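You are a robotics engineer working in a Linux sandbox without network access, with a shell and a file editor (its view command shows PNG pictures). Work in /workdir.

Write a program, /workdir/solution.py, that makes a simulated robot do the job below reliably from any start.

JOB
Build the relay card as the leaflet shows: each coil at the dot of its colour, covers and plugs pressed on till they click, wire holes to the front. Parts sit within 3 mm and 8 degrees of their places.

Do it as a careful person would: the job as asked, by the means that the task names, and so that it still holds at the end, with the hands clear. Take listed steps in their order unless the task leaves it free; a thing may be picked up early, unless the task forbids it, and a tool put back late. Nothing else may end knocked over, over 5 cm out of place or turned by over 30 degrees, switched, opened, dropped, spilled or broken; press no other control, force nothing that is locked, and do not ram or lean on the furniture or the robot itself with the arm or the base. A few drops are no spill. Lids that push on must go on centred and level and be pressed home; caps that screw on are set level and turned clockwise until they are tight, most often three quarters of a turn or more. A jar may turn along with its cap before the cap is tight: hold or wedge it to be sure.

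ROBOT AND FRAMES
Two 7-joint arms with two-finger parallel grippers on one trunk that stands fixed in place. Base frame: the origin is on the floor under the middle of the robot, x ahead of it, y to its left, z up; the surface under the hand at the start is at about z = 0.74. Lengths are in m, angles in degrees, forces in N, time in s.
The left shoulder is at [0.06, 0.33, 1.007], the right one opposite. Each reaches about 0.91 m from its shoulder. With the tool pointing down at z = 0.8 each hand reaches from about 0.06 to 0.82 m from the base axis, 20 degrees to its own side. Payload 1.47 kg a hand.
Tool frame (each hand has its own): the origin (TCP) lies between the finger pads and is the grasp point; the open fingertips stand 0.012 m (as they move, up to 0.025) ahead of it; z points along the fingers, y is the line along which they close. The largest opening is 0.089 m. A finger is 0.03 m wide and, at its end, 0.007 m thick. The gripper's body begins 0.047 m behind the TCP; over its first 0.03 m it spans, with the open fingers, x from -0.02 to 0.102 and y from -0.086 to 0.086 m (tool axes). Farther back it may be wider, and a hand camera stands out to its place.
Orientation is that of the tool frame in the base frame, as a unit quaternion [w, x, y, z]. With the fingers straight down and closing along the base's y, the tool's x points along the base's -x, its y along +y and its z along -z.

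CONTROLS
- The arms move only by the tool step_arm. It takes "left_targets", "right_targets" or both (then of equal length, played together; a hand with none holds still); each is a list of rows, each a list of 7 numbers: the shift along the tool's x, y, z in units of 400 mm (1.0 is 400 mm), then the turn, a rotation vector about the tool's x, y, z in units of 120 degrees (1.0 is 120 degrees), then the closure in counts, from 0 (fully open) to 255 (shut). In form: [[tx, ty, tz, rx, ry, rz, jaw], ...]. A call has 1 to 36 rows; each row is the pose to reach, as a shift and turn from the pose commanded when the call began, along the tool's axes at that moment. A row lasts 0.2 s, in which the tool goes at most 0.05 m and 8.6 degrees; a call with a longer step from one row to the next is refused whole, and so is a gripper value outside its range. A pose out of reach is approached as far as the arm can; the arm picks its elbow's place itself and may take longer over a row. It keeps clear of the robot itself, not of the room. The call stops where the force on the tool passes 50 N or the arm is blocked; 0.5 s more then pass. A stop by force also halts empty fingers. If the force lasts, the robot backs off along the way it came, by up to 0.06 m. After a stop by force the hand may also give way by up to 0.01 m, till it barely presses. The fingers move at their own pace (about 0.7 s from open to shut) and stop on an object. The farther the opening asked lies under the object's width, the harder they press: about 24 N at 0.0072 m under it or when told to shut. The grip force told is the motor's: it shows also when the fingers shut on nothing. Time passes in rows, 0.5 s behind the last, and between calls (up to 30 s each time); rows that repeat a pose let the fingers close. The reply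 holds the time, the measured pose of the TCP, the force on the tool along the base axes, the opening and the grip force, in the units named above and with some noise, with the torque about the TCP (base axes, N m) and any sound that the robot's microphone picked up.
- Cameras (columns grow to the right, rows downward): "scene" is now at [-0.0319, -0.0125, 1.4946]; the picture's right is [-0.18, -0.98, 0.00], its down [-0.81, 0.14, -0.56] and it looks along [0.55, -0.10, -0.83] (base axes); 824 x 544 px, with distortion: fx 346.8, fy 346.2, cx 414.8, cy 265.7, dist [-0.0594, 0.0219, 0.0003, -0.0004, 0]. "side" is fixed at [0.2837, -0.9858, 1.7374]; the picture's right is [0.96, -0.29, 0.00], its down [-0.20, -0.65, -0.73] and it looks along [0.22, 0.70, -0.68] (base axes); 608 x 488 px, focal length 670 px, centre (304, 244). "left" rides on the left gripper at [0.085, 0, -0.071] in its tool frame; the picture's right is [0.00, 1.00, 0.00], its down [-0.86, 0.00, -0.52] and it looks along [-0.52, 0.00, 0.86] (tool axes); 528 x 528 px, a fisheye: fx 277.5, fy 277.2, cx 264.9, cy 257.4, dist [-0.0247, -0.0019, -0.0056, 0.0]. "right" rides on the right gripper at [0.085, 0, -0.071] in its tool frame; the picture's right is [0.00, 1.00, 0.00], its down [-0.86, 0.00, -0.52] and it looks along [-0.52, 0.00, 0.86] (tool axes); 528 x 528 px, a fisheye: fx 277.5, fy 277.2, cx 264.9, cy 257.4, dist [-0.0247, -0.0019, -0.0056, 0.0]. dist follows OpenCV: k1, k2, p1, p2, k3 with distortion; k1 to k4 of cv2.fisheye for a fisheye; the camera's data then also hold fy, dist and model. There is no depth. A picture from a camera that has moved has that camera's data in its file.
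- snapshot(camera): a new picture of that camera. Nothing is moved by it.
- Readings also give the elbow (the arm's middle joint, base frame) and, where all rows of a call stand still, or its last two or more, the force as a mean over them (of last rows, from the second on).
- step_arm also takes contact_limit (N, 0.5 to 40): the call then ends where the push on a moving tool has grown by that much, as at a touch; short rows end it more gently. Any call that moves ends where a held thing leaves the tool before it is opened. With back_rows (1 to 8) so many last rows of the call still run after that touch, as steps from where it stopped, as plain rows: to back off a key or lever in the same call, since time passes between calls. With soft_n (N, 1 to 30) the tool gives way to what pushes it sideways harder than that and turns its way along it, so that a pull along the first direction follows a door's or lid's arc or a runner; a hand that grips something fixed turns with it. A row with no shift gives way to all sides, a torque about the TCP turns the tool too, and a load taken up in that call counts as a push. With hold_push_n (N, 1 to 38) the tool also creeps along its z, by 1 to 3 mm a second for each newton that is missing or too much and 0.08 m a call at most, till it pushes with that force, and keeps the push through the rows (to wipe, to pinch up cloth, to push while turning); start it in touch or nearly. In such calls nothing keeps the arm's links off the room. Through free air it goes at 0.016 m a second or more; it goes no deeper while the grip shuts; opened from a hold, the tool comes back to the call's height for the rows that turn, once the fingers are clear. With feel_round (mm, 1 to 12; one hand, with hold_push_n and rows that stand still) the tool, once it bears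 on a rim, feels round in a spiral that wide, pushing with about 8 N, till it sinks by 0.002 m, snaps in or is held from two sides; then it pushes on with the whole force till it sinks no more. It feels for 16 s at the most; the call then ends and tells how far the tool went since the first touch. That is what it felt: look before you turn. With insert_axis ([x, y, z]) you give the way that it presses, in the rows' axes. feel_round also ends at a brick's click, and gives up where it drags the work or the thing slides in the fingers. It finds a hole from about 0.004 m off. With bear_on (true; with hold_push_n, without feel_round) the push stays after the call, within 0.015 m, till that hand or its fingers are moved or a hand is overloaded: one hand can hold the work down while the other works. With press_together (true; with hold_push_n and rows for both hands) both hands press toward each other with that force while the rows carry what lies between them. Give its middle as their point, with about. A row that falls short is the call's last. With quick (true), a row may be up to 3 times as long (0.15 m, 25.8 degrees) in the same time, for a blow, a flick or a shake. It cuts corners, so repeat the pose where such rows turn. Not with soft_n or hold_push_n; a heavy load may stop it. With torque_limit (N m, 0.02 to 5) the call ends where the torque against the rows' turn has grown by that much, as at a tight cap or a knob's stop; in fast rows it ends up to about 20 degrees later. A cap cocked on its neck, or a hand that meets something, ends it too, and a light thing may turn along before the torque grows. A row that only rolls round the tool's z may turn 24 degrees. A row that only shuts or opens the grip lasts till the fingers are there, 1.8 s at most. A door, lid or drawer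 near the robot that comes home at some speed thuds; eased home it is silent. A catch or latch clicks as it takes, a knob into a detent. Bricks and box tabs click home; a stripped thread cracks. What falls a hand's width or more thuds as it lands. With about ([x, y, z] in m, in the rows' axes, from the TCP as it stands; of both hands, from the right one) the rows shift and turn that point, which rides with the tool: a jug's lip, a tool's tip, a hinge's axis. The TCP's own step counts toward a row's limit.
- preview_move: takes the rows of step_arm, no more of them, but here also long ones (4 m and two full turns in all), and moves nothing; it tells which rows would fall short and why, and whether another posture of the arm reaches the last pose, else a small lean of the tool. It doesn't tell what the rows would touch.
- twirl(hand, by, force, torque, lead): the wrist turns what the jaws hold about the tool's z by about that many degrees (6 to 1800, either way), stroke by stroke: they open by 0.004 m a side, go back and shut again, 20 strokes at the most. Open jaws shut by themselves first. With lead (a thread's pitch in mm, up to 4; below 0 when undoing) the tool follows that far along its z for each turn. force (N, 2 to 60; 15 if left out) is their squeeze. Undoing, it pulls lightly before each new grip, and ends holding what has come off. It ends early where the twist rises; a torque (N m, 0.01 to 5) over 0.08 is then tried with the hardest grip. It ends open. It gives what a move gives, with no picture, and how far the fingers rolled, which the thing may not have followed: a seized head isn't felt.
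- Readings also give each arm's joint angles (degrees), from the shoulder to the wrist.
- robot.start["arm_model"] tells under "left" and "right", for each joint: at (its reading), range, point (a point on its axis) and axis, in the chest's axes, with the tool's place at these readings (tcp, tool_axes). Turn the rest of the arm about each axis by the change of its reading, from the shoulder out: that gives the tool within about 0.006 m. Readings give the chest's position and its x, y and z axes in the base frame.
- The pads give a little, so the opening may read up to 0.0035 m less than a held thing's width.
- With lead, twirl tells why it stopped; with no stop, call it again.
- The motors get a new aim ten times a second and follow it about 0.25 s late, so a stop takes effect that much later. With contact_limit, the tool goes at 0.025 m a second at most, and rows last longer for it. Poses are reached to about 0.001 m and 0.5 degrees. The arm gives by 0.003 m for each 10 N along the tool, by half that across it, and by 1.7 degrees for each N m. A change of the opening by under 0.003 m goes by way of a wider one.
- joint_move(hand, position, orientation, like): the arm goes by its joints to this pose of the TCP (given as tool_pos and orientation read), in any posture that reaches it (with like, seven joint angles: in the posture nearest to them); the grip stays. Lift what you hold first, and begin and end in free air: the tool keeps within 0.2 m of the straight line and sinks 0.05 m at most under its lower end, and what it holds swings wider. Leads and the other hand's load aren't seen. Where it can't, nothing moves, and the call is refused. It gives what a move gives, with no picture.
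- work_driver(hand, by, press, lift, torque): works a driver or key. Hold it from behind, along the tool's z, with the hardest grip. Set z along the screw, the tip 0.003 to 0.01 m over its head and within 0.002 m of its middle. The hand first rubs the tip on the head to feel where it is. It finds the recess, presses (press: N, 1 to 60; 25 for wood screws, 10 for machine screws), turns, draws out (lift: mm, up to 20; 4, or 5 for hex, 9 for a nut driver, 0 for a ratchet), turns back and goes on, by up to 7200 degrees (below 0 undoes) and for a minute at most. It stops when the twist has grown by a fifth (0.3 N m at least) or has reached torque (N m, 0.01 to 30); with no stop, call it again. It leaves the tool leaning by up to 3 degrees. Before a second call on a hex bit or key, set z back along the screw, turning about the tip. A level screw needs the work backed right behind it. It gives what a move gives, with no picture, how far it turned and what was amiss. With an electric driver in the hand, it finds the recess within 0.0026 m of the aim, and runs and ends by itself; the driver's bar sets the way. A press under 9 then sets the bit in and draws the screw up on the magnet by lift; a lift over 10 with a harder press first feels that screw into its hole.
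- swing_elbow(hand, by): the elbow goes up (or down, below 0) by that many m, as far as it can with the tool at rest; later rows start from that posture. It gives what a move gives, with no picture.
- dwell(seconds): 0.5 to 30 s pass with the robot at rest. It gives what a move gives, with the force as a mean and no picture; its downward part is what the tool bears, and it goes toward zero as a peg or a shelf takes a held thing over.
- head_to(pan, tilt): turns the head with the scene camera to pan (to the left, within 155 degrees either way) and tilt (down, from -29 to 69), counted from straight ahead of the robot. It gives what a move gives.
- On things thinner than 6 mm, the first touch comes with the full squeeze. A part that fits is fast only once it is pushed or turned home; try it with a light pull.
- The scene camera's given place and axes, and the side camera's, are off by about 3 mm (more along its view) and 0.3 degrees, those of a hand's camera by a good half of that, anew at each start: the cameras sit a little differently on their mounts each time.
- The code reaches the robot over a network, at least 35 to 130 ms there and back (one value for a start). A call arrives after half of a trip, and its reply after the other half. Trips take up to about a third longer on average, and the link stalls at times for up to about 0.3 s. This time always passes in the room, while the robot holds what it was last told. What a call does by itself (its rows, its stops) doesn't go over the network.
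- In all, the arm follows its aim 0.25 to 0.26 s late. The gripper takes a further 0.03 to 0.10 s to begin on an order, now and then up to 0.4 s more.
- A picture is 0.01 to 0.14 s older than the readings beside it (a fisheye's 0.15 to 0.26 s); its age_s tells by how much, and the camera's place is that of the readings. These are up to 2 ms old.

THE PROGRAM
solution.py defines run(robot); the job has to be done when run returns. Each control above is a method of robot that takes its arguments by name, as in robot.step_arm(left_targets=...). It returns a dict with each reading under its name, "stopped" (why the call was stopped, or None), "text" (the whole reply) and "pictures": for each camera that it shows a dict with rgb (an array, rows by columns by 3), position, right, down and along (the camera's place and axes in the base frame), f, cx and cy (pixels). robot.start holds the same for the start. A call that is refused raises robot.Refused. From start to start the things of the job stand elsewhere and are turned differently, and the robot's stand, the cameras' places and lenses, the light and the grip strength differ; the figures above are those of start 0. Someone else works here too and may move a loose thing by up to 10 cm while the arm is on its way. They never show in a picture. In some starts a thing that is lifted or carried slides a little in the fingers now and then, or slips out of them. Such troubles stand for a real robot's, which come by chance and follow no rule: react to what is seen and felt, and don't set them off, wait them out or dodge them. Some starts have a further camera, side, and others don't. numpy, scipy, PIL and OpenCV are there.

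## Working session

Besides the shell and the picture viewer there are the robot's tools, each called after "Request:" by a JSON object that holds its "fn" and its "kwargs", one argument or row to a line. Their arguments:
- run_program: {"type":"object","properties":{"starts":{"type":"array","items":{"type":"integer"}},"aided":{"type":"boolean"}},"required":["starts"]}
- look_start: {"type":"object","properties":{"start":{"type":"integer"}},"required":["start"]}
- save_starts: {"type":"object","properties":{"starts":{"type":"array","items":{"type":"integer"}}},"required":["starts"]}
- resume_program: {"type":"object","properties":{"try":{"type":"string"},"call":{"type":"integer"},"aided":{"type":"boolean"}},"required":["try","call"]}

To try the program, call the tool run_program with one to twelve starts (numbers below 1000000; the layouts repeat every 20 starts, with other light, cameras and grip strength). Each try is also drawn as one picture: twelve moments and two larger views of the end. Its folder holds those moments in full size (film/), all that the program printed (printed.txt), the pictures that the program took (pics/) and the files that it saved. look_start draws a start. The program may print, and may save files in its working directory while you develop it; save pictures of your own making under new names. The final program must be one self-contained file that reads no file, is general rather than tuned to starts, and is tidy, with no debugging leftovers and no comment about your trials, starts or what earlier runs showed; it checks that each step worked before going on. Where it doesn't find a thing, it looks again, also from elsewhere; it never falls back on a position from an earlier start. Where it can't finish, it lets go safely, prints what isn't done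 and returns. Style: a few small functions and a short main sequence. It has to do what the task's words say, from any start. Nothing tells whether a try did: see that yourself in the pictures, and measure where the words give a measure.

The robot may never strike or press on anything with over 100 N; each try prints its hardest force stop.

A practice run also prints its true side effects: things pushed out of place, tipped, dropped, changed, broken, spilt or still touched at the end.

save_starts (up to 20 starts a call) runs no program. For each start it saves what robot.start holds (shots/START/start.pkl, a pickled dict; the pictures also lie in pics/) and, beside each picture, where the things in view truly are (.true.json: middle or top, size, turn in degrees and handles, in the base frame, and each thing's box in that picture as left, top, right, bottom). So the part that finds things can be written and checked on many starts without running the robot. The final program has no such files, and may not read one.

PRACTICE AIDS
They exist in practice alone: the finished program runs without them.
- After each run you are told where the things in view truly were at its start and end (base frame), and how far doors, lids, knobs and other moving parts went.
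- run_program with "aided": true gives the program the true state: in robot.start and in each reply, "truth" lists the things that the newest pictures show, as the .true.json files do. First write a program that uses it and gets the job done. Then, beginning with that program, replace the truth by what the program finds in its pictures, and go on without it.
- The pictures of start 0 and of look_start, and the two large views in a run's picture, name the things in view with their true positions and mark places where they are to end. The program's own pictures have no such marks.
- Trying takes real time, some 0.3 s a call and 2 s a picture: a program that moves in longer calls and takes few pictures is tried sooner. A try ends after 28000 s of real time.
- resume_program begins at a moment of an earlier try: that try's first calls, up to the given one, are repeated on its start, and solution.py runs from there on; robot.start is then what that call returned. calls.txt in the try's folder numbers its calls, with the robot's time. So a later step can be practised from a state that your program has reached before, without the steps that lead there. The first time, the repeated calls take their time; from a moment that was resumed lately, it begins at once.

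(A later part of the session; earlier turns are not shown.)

View /workdir/v/a.png

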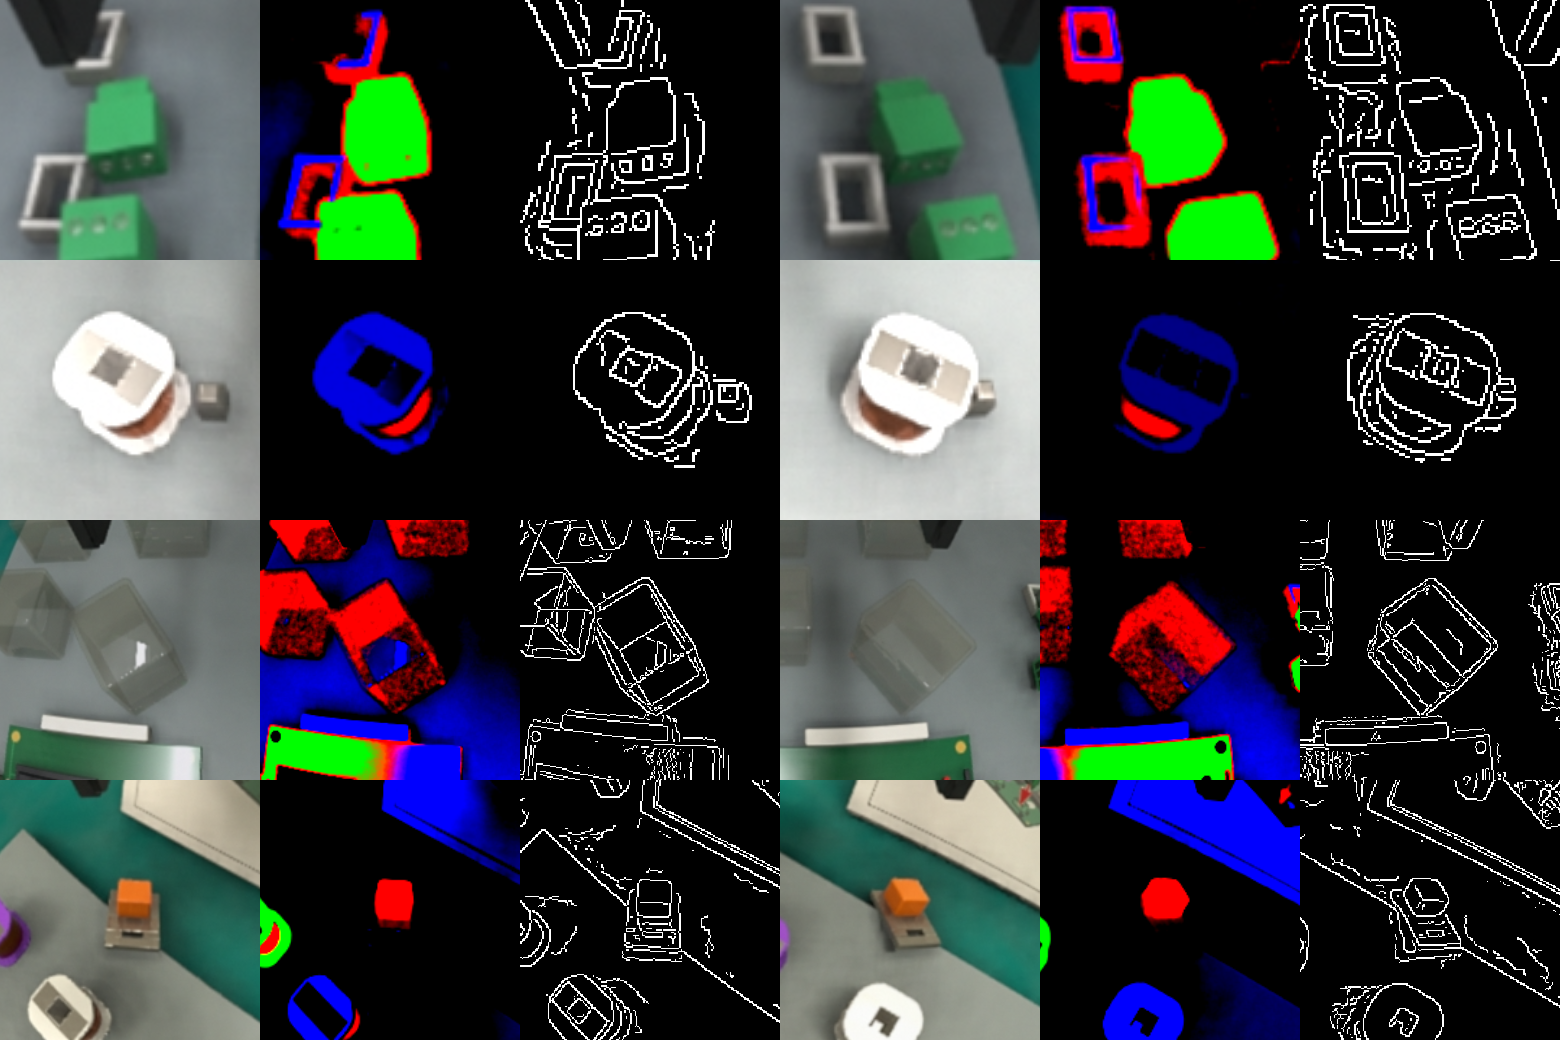

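```bash
cd /workdir && ls && cat src/a_geometry.py
```

```text
cal3.pkl
cal4.pkl
col.py
col2.py
exlib.py
iktest.py
lib.py
lst.py
lst.txt
meas.py
meas2.py
meas3.py
o1.txt
o2.txt
pics
runs
shots
solution.py
src
start0
t_cal.py
t_maps.py
t_parts.py
truth.py
v
vw.py
"""Builds the relay card: coils, armatures, covers, then plugs.

Each part is found by fitting its shape to hand camera pictures, gripped where the fingers
have room, measured again in the fingers, set in by feel and checked in a new picture.
Lengths are in mm, angles in degrees, poses are 4 x 4 matrices in the base frame.
"""
import itertools
from collections import namedtuple

import cv2
import numpy as np
from numpy.linalg import inv, norm
from scipy.optimize import least_squares
from scipy.spatial.transform import Rotation


# ---------------------------------------------------------------- poses and shapes

def pose(shift=(0, 0, 0), turn=(0, 0, 0)):
    """Pose, or stack of poses, from a shift and a rotation vector."""
    shift, turn = np.broadcast_arrays(np.asarray(shift, float), np.asarray(turn, float))
    T = np.tile(np.eye(4), shift.shape[:-1] + (1, 1))
    T[..., :3, :3] = Rotation.from_rotvec(np.radians(turn)).as_matrix()
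    T[..., :3, 3] = shift
    return T


def turn_of(T):
    return Rotation.from_matrix(T[..., :3, :3]).as_rotvec(degrees=True)


def apply(T, points):
    return np.asarray(points) @ T[:3, :3].T + T[:3, 3]


def unit(v):
    return v / (norm(v, axis=-1, keepdims=True) + 1e-9)


def lattice(*axes):
    return np.stack(np.meshgrid(*axes, indexing="ij"), -1).astype(float)


def rectangle(length, width, x=0, y=0):
    return np.array([(-1, -1), (1, -1), (1, 1), (-1, 1)]) * (length / 2, width / 2) + (x, y)


def circle(radius, x=0, y=0, corners=24):
    angle = np.arange(corners) * 2 * np.pi / corners
    return np.c_[x + radius * np.cos(angle), y + radius * np.sin(angle)]


def at_height(outline, z):
    return np.c_[outline, np.full(len(outline), z)]


def loop(corners):
    return list(zip(corners, np.roll(corners, -1, 0)))


class Prism:
    """An upright convex solid, with the name of its colour if that is telling."""

    def __init__(self, outline, bottom, top, colour=None):
        self.outline, self.colour = outline, colour
        self.foot, self.head = at_height(outline, bottom), at_height(outline, top)
        self.low, self.high = self.foot.min(0), self.head.max(0)
        sides = unit(np.cross(np.roll(self.foot, -1, 0) - self.foot, (0, 0, 1)))
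        self.normals = np.vstack([sides, (0, 0, 1), (0, 0, -1)])
        self.offsets = np.r_[(sides * self.foot).sum(1), top, -bottom]

    def lines(self):
        uprights = list(zip(self.foot, self.head)) if len(self.foot) == 4 else []
        return loop(self.foot) + loop(self.head) + uprights

    def patches(self, step):
        """Rows of point, normal and area that tile the surface."""
        def cuts(a, b):
            count = max(1, round(norm(b - a) / step))
            return np.linspace(a, b, 2 * count + 1)[1::2], norm(b - a) / count
        (xs, dx), (ys, dy), (zs, dz) = map(cuts, self.low, self.high)
        rows = [(*p[:2], z, *n, dz * cuts(a, b)[1]) for (a, b), n in zip(loop(self.foot), self.normals)
                for p in cuts(a, b)[0] for z in zs]
        for x, y in itertools.product(xs, ys):
            if (self.normals[:-2] @ (x, y, 0) < self.offsets[:-2]).all():
                rows += [(x, y, self.high[2], 0, 0, 1, dx * dy), (x, y, self.low[2], 0, 0, -1, dx * dy)]
        return np.array(rows)

    def hides(self, points, eye):
        slope = (eye - points) @ self.normals.T
        crossing = (self.offsets - 0.1 - points @ self.normals.T) / np.where(slope == 0, 1e-9, slope)
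        return np.where(slope < 0, crossing, 0).max(1) < np.where(slope >= 0, crossing, 1).min(1)


SIGHTS = unit(np.array([v for v in lattice(*[range(-4, 5)] * 3).reshape(-1, 3) if abs(v).max() == 4]))
COLOURS = ("orange", "purple", "white", "green", "clear")


class Shape:
    """Sample points on the edges and coloured faces of some prisms and of marks on them."""

    def __init__(self, prisms, marks=(), step=2.0):
        self.prisms = prisms
        lines = [(*line, 0) for p in prisms for line in p.lines()]
        lines += [(*line, 1) for mark in marks for line in loop(mark)]
        rows = []
        for a, b, is_mark in lines:
            count = max(1, round(norm(b - a) / step))
            rows += [(*p, *(b - a) / count, is_mark) for p in np.linspace(a, b, 2 * count + 1)[1::2]]
        rows = np.array(rows, np.float32)
        self.edges, self.runs, self.is_mark = rows[:, :3], rows[:, 3:6], rows[:, 6] > 0
        rows = np.array([(*row, COLOURS.index(p.colour)) for p in prisms if p.colour
                         for row in p.patches(1.5 * step)], np.float32).reshape(-1, 8)
        self.areas, self.colours = rows[:, 3:6] * rows[:, 6:7], rows[:, 7].astype(int)
        self.points = np.vstack([self.edges, rows[:, :3]])
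        self.middle = (prisms[0].low + prisms[0].high) / 2
        self.seen_from = np.array([self.visible(self.points, self.middle + 160 * s) for s in SIGHTS])
        lengths, areas = self.weights(SIGHTS)
        self.length, self.area = lengths.sum(1).mean(), areas.sum(1).mean() + 1e-9

    def visible(self, points, eye):
        return ~np.any([p.hides(points, eye) for p in self.prisms], 0)

    def weights(self, sights):
        """Edge length and face area that each sample shows from these directions."""
        seen, count = self.seen_from[(sights @ SIGHTS.T).argmax(1)], len(self.edges)
        lengths = np.sqrt(abs((self.runs ** 2).sum(1) - (sights @ self.runs.T) ** 2))
        return seen[:, :count] * lengths, seen[:, count:] * np.maximum(sights @ self.areas.T, 0)


# ---------------------------------------------------------------- the kit
# The card's frame has its origin in the middle of the board's top and x toward the back.
# A part's frame has its origin under it, and the card's axes once the part is in its seat.

class Kind(Shape):
    """A sort of part: its shape, the box that is gripped and its seat at a relay."""

    def __init__(self, name, prisms, marks, grip, depth, seat, entry, two_way=False, clicks=False, step=2.0):
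        super().__init__(prisms, marks, step)
        self.name, self.seat, self.two_way, self.clicks = name, seat, two_way, clicks
        self.grip = np.array(grip, float)  # size of the gripped box, which lies round the middle
        self.depth = depth                 # how far the fingertips should pass the middle
        self.entry = entry                 # height over its seat at which it can first touch


def coil(colour):
    flange = np.clip(circle(14.1), (-12, -13), (12, 13))
    prisms = [Prism(circle(9.7), 1.4, 17.6, "orange"), Prism(flange, 17.6, 19, colour),
              Prism(flange, 0, 1.4, None if colour == "white" else colour)]
    marks = [at_height(rectangle(7.6, 7.6), 19), at_height(rectangle(9.3, 25.6), 19),
             at_height(rectangle(7.6, 7.6), 0)]
    return Kind(colour + " coil", prisms, marks, (24, 26, 19), 1, (14, 0, 8), 20, two_way=True)


COILS = {colour: coil(colour) for colour in ("white", "purple")}
ARMATURE = Kind("armature", [Prism(rectangle(12.2, 13.8), 2.7, 12.8, "orange"),
                             Prism(rectangle(31, 21.6, 5.8), 0, 2.7)],
                [at_height(rectangle(3.8, 9.3, 15.5), z) for z in (0, 2.7)],
                (12, 14, 10), 3.5, (14, 0, 28), 8)
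COVER = Kind("cover", [Prism(rectangle(45.2, 34.5), 0, 41.6, "clear")], [],
             (46, 35, 42), 0, (19, 0, 4), 37, two_way=True, clicks=True, step=4.0)
PLUG = Kind("plug", [Prism(rectangle(14.8, 17.7), 8.2, 24, "green"),
                     Prism(rectangle(7.6, 14.6, 1.5), 0, 8.2, "green")],
            [np.roll(at_height(rectangle(3.7, 5, y, 13.8), -7.4), 1, 1) for y in (-5.3, 0, 5.3)]
            + [at_height(circle(1.7, 1, y, 6), 24) for y in (-5.3, 0, 5.3)],
            (15, 18, 16), 5, (-39.5, 0, 0), 8, clicks=True, step=1.7)
KINDS = (*COILS.values(), ARMATURE, COVER, PLUG)

RELAYS, DOT_X, MAT_Z, TABLE_Z = (90, 30, -30, -90), -15.5, -3, -12
CARD = Shape([Prism(rectangle(110, 260), MAT_Z, 0)]
             + [Prism(rectangle(length, width, x, y), bottom, top) for y in RELAYS
                for length, width, x, bottom, top in [(49, 37.6, 19, 0, 4), (41, 30, 19, 4, 8),
                                                      (7, 7, 14, 8, 28), (2, 20, 29.7, 8, 28),
                                                      (2, 8, 29.7, 28, 36), (13.2, 20, -38, 0, 8)]]
             + [Prism(rectangle(8, 196, x), MAT_Z, 6) for x in (-59, 59)]
             + [Prism(rectangle(60, 8, 0, y), MAT_Z, 6) for y in (-134, 134)],
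             [at_height(circle(8.2, DOT_X, y), 0) for y in RELAYS]
             + [at_height(circle(3.15, x, y, 16), 0) for x in (-49, 49) for y in (-124, 124)], step=10.0)
TRAY = ([Prism(rectangle(280, 600, -40), TABLE_Z - 50, MAT_Z), Prism(rectangle(3000, 3000), -200, TABLE_Z)]
        + [Prism(rectangle(28, 14, -110, y), MAT_Z, 5) for y in (85, 140, 195, 250)]
        + [Prism(rectangle(14, 21, -128.5, y), MAT_Z, 4.5) for y in (-60, -110, -160, -210)]
        + [Prism(rectangle(6.5, 6.5, x, y), MAT_Z, 5) for x in (0, 55) for y in (200, 255)])


class Part(namedtuple("Part", "kind pose score")):
    @property
    def middle(self):
        return apply(self.pose, self.kind.middle)
```

```bash
cd /workdir && cat src/b_vision.py
```

```text
# ---------------------------------------------------------------- pictures

def tip_reach(opening):
    """How far the fingertips stand ahead of the TCP."""
    return np.sqrt(55 ** 2 - (opening / 2 - 9) ** 2) - 30.2


def hand_boxes(opening):
    """Opposite corners, in the tool frame, of the pads, their backs, the knuckles, body and camera."""
    y, z = opening / 2, tip_reach(opening)
    finger = [((-15, y, z - 38), (15, y + 7, z)), ((-9, y, z - 40), (9, y + 13, z - 6.5)),
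              ((-14, y, z - 56), (14, y + 26, z - 39)), ((-9, y, z - 80), (9, min(y + 49, 86), z - 52))]
    fingers = [np.array(box) * (1, side, 1) for box in finger for side in (1, -1)]
    return fingers + [np.array(box) for box in [((-32, -53, -70), (32, 53, -45)),
                                                ((-60, -53, -200), (45, 53, -70)),
                                                ((45, -18, -110), (103, 18, -62))]]


def ramp(value, low, high):
    return np.clip((value - low) / (high - low), 0, 1)


class View:
    """A picture with its camera model and its maps of colours and edges.

    The correction is a shift and turn of the camera and changes of its f, cx and cy.
    """

    def __init__(self, picture, card=None, correction=np.zeros(9), tool=None, opening=None):
        self.picture = picture
        self.mount = pose(np.multiply(picture["position"], 1000),
                          turn_of(np.array([picture[k] for k in ("right", "down", "along")]).T))
        self.correct(correction)
        rgb = picture["rgb"].astype(np.float32)
        self.valid = np.ones(rgb.shape[:2], np.float32)
        if tool is not None:
            self.mask_hand(tool, opening)
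        rgb = cv2.GaussianBlur(rgb / self.grey(rgb, card), (0, 0), 0.55)
        self.map_colours(rgb)
        self.map_edges(rgb)

    def correct(self, correction):
        self.pose, self.lens = self.mount @ pose(correction[:3], correction[3:6]), correction[6:]
        return self

    def pixels(self, local):
        """Pixels of points given in the camera's frame."""
        p, k = self.picture, [float(v) for v in self.picture["dist"]]
        df, du, dv = map(float, self.lens)
        x, y, z = np.moveaxis(local, -1, 0)
        radius = np.hypot(x, y) + 1e-6
        angle = np.arctan2(radius, z)
        if p["model"] != "fisheye":
            angle, k = np.tan(np.minimum(angle, 1.1)), (k[0], k[1], k[4], 0)
        square = angle * angle
        scale = angle * (1 + square * (k[0] + square * (k[1] + square * (k[2] + square * k[3])))) / radius
        return np.stack([p["cx"] + du + (p["f"] + df) * scale * x, p["cy"] + dv + (p["fy"] + df) * scale * y], -1)

    def project(self, points):
        return self.pixels(apply(inv(self.pose), points))

    def sample(self, image, points):
        """Values of an image at a grid of points of the base frame."""
        return cv2.remap(image, self.project(points).astype(np.float32), None, cv2.INTER_LINEAR)

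    def mask_hand(self, tool, opening):
        lit = cv2.medianBlur(self.picture["rgb"].max(2), 9) > 6
        self.valid *= cv2.fillConvexPoly(np.zeros_like(self.valid), cv2.convexHull(cv2.findNonZero(lit * np.uint8(1))), 1)
        for low, high in hand_boxes(opening)[:7]:
            corners = lattice(*np.linspace(low, high, 3).T).reshape(-1, 3)
            outline = cv2.convexHull(self.project(apply(tool, corners)).round().astype(np.int32))
            cv2.fillConvexPoly(self.valid, outline, 0)
        self.valid = cv2.erode(self.valid, np.ones((5, 5)), borderValue=0)

    def grey(self, rgb, card):
        """The colour of the grey mat, or else of the picture's greyest parts."""
        if card is not None:
            mat = apply(card, lattice(range(-170, 100, 10), range(-290, 300, 10), [MAT_Z])[:, :, 0])
            seen = self.sample(self.valid, mat) > 0.99
            seen[10:25, 15:44] = False
            if seen.sum() > 30:
                return np.median(self.sample(rgb, mat)[seen], 0)
        spread = np.ptp(rgb, axis=2) / (rgb.max(2) + 1)
        return np.median(rgb[(spread < 0.3) & (rgb.max(2) > 60) & (rgb.max(2) < 250)], 0)

    def map_colours(self, rgb):
        r, g, b = np.moveaxis(np.log(rgb + 0.06), -1, 0)
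        red, blue = r - g, b - g
        self.colours = dict(
            orange=ramp(red - blue, 0.35, 0.6) * ramp(red, 0.05, 0.15),
            purple=ramp(np.minimum(red, blue), 0.07, 0.2),
            white=ramp(g, 0.1, 0.3) * ramp(np.hypot(red, blue), 0.3, 0.2),
            green=ramp(-np.maximum(red, blue), 0.13, 0.24),
            clear=ramp(blue, -0.01, -0.045) * ramp(blue, -0.24, -0.17) * ramp(red, 0.2, 0.12)
            * ramp(red, -0.6, -0.45) * ramp(g, 0.4, 0.25) * ramp(g, -1.0, -0.8))
        self.votes = (np.array([self.colours[name] for name in COLOURS]) - 0.5) * self.valid

    def map_edges(self, rgb):
        mixed = rgb @ np.float32([(0.33, 0.5, 1.2), (0.34, -1, 0), (0.33, 0.5, -1.2)])
        self.slopes = [cv2.Scharr(mixed, -1, *order) / 32 for order in ((1, 0), (0, 1))]
        du, dv = self.slopes
        angle = np.arctan2(2 * (du * dv).sum(2), (du * du - dv * dv).sum(2)) / 2
        strength = 1000 * np.sqrt((du * du + dv * dv).sum(2))
        edges = cv2.Canny(np.int16(strength * np.cos(angle)), np.int16(strength * np.sin(angle)), 14, 24,
                          L2gradient=True) > 0
        self.gaps = np.array([cv2.distanceTransform(
            np.uint8(~(edges & (abs(np.sin(angle - i * np.pi / 8)) > 0.92))), cv2.DIST_L2, 3) for i in range(8)])

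    def match_edges(self, shape, T, reach):
        """Indices of the shape's edge samples, the pixels of the edges found near them, their normals."""
        index = np.flatnonzero(shape.visible(shape.edges, apply(inv(T), self.pose[:3, 3])))
        at = self.project(apply(T, shape.edges[index]))
        normals = unit(self.project(apply(T, (shape.edges + 0.1 * shape.runs)[index])) - at)[:, ::-1] * (1, -1)
        steps = np.arange(-reach - 0.5, reach + 0.6, 0.5)
        line = np.float32(at[:, None] + steps[:, None] * normals[:, None])
        strength = norm(sum(cv2.remap(slope, line, None, cv2.INTER_CUBIC) * normals[:, None, i:i + 1]
                            for i, slope in enumerate(self.slopes)), axis=2)
        before, here, after = strength[:, :-2], strength[:, 1:-1], strength[:, 2:]
        peaks = (here > before) & (here >= after) & (here > 0.013)
        best = (peaks * np.sqrt(here) * np.exp(-(steps[1:-1] / reach) ** 2)).argmax(1)
        before, here, after, found = (a[np.arange(len(best)), best] for a in (before, here, after, peaks))
        offset = steps[best + 1] + 0.25 * (after - before) / np.maximum(2 * here - before - after, 1e-9)
        found &= cv2.remap(self.valid, line, None, cv2.INTER_NEAREST).min(1) > 0
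        return index[found], (at + offset[:, None] * normals)[found], normals[found]

    def misses(self, shape, T, match):
        index, pixels, normals = match
        return ((self.project(apply(T, shape.edges[index])) - pixels) * normals).sum(1)

    def agreement(self, shape, poses, slack):
        """For each pose, how well edges (within slack mm) and colours fit: about 1 at best, under 0 for no fit."""
        local = np.float32(inv(self.pose) @ poses)
        turn, shift = local[:, :3, :3].transpose(0, 2, 1), local[:, None, :3, 3]
        middle = np.float32(shape.middle) @ turn + shift[:, 0]
        lengths, areas = shape.weights(-unit(np.einsum("kij,kj->ki", turn, middle)))
        u, v = np.moveaxis(np.clip(self.pixels(shape.points @ turn + shift) + 0.5, 0,
                                   np.subtract(self.valid.shape[::-1], 1)).astype(np.int32), -1, 0)
        stretch = self.pixels(middle[0] + np.eye(3, dtype=np.float32)) - self.pixels(middle[0])
        runs, count = shape.runs @ (turn @ stretch), len(shape.edges)
        way = np.rint(np.arctan2(runs[..., 1], runs[..., 0]) * (8 / np.pi)).astype(np.int32) % 8
        gaps = self.gaps[way, v[:, :count], u[:, :count]] / max(slack * norm(stretch) / 1.4, 1.3)
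        edges = (np.exp(-gaps ** 2 / 2) - 0.4) * self.valid[v[:, :count], u[:, :count]]
        faces = self.votes[shape.colours, v[:, count:], u[:, count:]]
        return (edges * lengths).sum(1) / shape.length + (faces * areas).sum(1) / shape.area


# ---------------------------------------------------------------- fitting shapes to pictures

def agreement(shape, poses, views, slack=0.6):
    return np.mean([view.agreement(shape, np.reshape(poses, (-1, 4, 4)), slack) for view in views], 0)


def nudged(shape, poses, steps, axes):
    """The poses shifted, and turned about the shape's middle, by steps along the given axes."""
    steps = np.asarray(steps)
    change = pose(steps[..., :3] @ axes.T, steps[..., 3:] @ axes.T)
    middle = poses[..., :3, :3] @ shape.middle + poses[..., :3, 3]
    change[..., :3, 3] += middle - np.einsum("...ij,...j->...i", change[..., :3, :3], middle)
    return change @ poses


def climb(shape, seeds, views, spread, axes=np.eye(3)):
    """Improves the most promising seeds by ever smaller random steps; returns the best few."""
    random, slack = np.random.default_rng(0), max(spread[:3])
    scores = agreement(shape, seeds, views, slack)
    for keep, scale in [(48, 1), (32, 0.8), (24, 0.6), (16, 0.45), (12, 0.3), (8, 0.2)]:
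        seeds = seeds[np.argsort(-scores)[:keep]]
        brood = min(150, 600 // len(seeds))
        steps = random.normal(size=(len(seeds), brood, 6)) * (random.random((len(seeds), brood, 6)) < 0.6)
        steps[:, 0] = 0
        tries = nudged(shape, np.repeat(seeds, brood, 0), steps.reshape(-1, 6) * spread * scale, axes)
        scores = agreement(shape, tries, views, slack * scale * 0.8).reshape(-1, brood)
        seeds, scores = tries[np.arange(len(seeds)) * brood + scores.argmax(1)], scores.max(1)
    return seeds[np.argsort(-scores)]


def refine(shape, start, views, freedom=(5, 5, 5, 20, 20, 20), axes=np.eye(3)):
    """Pulls the shape's edges onto those of the pictures, each way as far as its freedom allows."""
    step = np.zeros(6)
    for reach in (3, 2.5, 2, 1.5, 1.5):
        poses = nudged(shape, start, step + 0.01 * np.eye(7, 6, -1), axes)
        matches = [view.match_edges(shape, poses[0], reach) for view in views]
        misses = np.array([np.concatenate([v.misses(shape, T, m) for v, m in zip(views, matches)]) for T in poses])
        slopes, prior, change = (misses[1:] - misses[0]) / 0.01, 1 / np.square(freedom), np.zeros(6)
        for _ in range(3):
            weighted = slopes / (1 + ((misses[0] + change @ slopes) * 3 / reach) ** 2)
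            change = -np.linalg.solve(weighted @ slopes.T + np.diag(prior), weighted @ misses[0] + prior * step)
        step += change
    return nudged(shape, start, step, axes)


def aligned(shape, T, direction):
    """The pose turned so that its nearest axis lies along the direction, and the angle that took."""
    along = direction @ T[:3, :3]
    axis = abs(along).argmax()
    angle = np.degrees(np.arccos(min(abs(along[axis]), 1)))
    turn = unit(np.cross(T[:3, axis] * np.sign(along[axis]), direction)) * angle
    return nudged(shape, T, (0, 0, 0, *turn), np.eye(3)), angle


def settle(kind, T, views):
    """The part refined from a rough pose; one that is nearly level is taken to be level."""
    T = refine(kind, T, views)
    level, lean = aligned(kind, T, np.array([0, 0, 1]))
    if lean < 6:
        T = refine(kind, level, views, (5, 5, 5, 0.001, 0.001, 20))
    return Part(kind, T, agreement(kind, T, views)[0] + 0.03 * (lean < 6) + 0.03 * (T[2, 2] > 0.7))


FACES_DOWN = pose(turn=[(0, 0, 0), (90, 0, 0), (-90, 0, 0), (0, 90, 0), (0, -90, 0), (180, 0, 0)])
ATTITUDES = np.array([lean @ pose(turn=(0, 0, yaw)) @ face for face in FACES_DOWN for yaw in range(0, 360, 15)
                      for lean in pose(turn=np.vstack([(0, 0, 0), at_height(circle(24, corners=6), 0)]))])


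def fit_part(kind, spot, views):
    """The best fit of a part near a spot, standing or lying in any way."""
    seeds = pose(spot) @ ATTITUDES @ pose(-kind.middle)
    size, upright = kind.grip.max() / 12 + 1, ATTITUDES[:, 2, 2]
    standing = climb(kind, seeds[upright > 0.99], views, (size, size, size, 0, 0, 8))
    others = climb(kind, seeds[upright < 0.99], views, (size, size, size, 8, 8, 8))
    return max((settle(kind, T, views) for T in [*standing[:4], *others[:5]]), key=lambda part: part.score)


def find_spots(kind, views, card, area):
    """Places in an area of the card's frame where the views agree on a part's colours."""
    grid = apply(card, lattice(np.arange(*area[0], 2), np.arange(*area[1], 2),
                               kind.middle[2] + np.arange(TABLE_Z, 22, 4.5)))
    window = (int(kind.grip.min() / 4) * 2 + 1,) * 2
    flat, shares, seen = grid.reshape(len(grid), -1, 3), [], []
    for view in views:
        colour = np.max([view.colours[p.colour] for p in kind.prisms if p.colour], 0)
        share, valid = (cv2.blur(view.sample(m, flat).reshape(grid.shape[:3]), window) for m in (colour, view.valid))
        shares.append(np.where(valid > 0.9, share, 1))
        seen.append(valid > 0.9)
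    votes = cv2.blur(np.min(shares, 0) * (np.sum(seen, 0) >= 2), window)
    for _ in range(12):
        peak = np.unravel_index(votes.argmax(), votes.shape)
        if votes[peak] < 0.45:
            return
        yield grid[peak], [view for view, sees in zip(views, seen) if sees[peak]]
        votes[norm((grid - grid[peak])[..., :2], axis=-1) < 0.75 * kind.grip.max() + 3] = 0


def find_parts(views, card, area, kinds=KINDS):
    """The parts in an area of the card's frame; of two fits in one place the better one stays."""
    fits = [fit_part(kind, spot, sorted(seeing, key=lambda view: norm(view.pose[:3, 3] - spot))[:3])
            for kind in kinds for spot, seeing in find_spots(kind, views, card, area)]
    parts = []
    for fit in sorted(fits, key=lambda part: -part.score):
        apart = all(norm(fit.middle - p.middle) > 0.45 * (fit.kind.grip.min() + p.kind.grip.min()) for p in parts)
        if fit.score > FOUND and apart:
            parts.append(fit)
    return parts


FOUND = 0.2


def find_card(view, height):
    """The card's rough pose in a picture of the whole table, or None."""
    grid = lattice(range(150, 900, 2), range(-600, 600, 2), [height])[:, :, 0]
    green = np.uint8(view.sample(view.colours["green"] * view.valid, grid) > 0.5)
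    outlines = cv2.findContours(cv2.morphologyEx(green, cv2.MORPH_CLOSE, np.ones((7, 7))),
                                cv2.RETR_EXTERNAL, cv2.CHAIN_APPROX_SIMPLE)[0]
    for outline in outlines:
        (v, u), sides, angle = cv2.minAreaRect(outline)
        if 110 < max(sides) < 145 and 38 < min(sides) < 70:
            yaw = -angle + (0 if sides[0] > sides[1] else 90)
            seeds = pose(grid[round(u), round(v)], [(0, 0, yaw), (0, 0, yaw + 180)])
            return climb(CARD, seeds, [view], (4, 4, 0, 0, 0, 1))[0]
    return None


def find_leaflet(view, card):
    """Slabs that lean back from wherever something big and white rises behind the mat."""
    grid = lattice(range(106, 400, 2), range(-500, 500, 2), [TABLE_Z])[:, :, 0]
    white = np.uint8(view.sample(view.colours["white"], apply(card, grid)) > 0.5)
    white = cv2.morphologyEx(cv2.morphologyEx(white, cv2.MORPH_CLOSE, np.ones((5, 5))), cv2.MORPH_OPEN, np.ones((9, 23)))
    slabs = []
    for column in range(0, white.shape[1], 20):
        rows = np.flatnonzero(white[:, column:column + 20].any(1))
        if len(rows):
            slabs.append((card @ pose(grid[rows[0], column + 10], (0, 15, 0)), Prism(rectangle(100, 44, 44), 0, 300)))
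    return slabs


def calibrate(views, card):
    """The camera's correction and the card's pose, from the card's dots and pads in several views."""
    matches = []
    for view in views:
        T = refine(CARD, climb(CARD, card[None], [view], (4, 4, 1.5, 0, 0, 1))[0], [view], (5, 5, 5, 1, 1, 3))
        match = view.match_edges(CARD, T, 2)
        matches.append([column[CARD.is_mark[match[0]]] for column in match])

    def moved(x):
        return card @ pose(x[9:12], (0, 0, x[12]))

    def misses(x):
        prior = x[:9] / (2, 2, 3, 0.25, 0.25, 0.25, 1, 1, 1)
        return np.concatenate([v.correct(x[:9]).misses(CARD, moved(x), m) for v, m in zip(views, matches)]
                              + [np.repeat(0.1 * prior, 25)])
    fit = least_squares(misses, least_squares(misses, np.zeros(13), loss="soft_l1").x, loss="cauchy", f_scale=0.3)
    good = len(fit.fun) > 500 and np.percentile(abs(fit.fun), 75) < 0.6
    return (fit.x[:9], moved(fit.x)) if good else None
```

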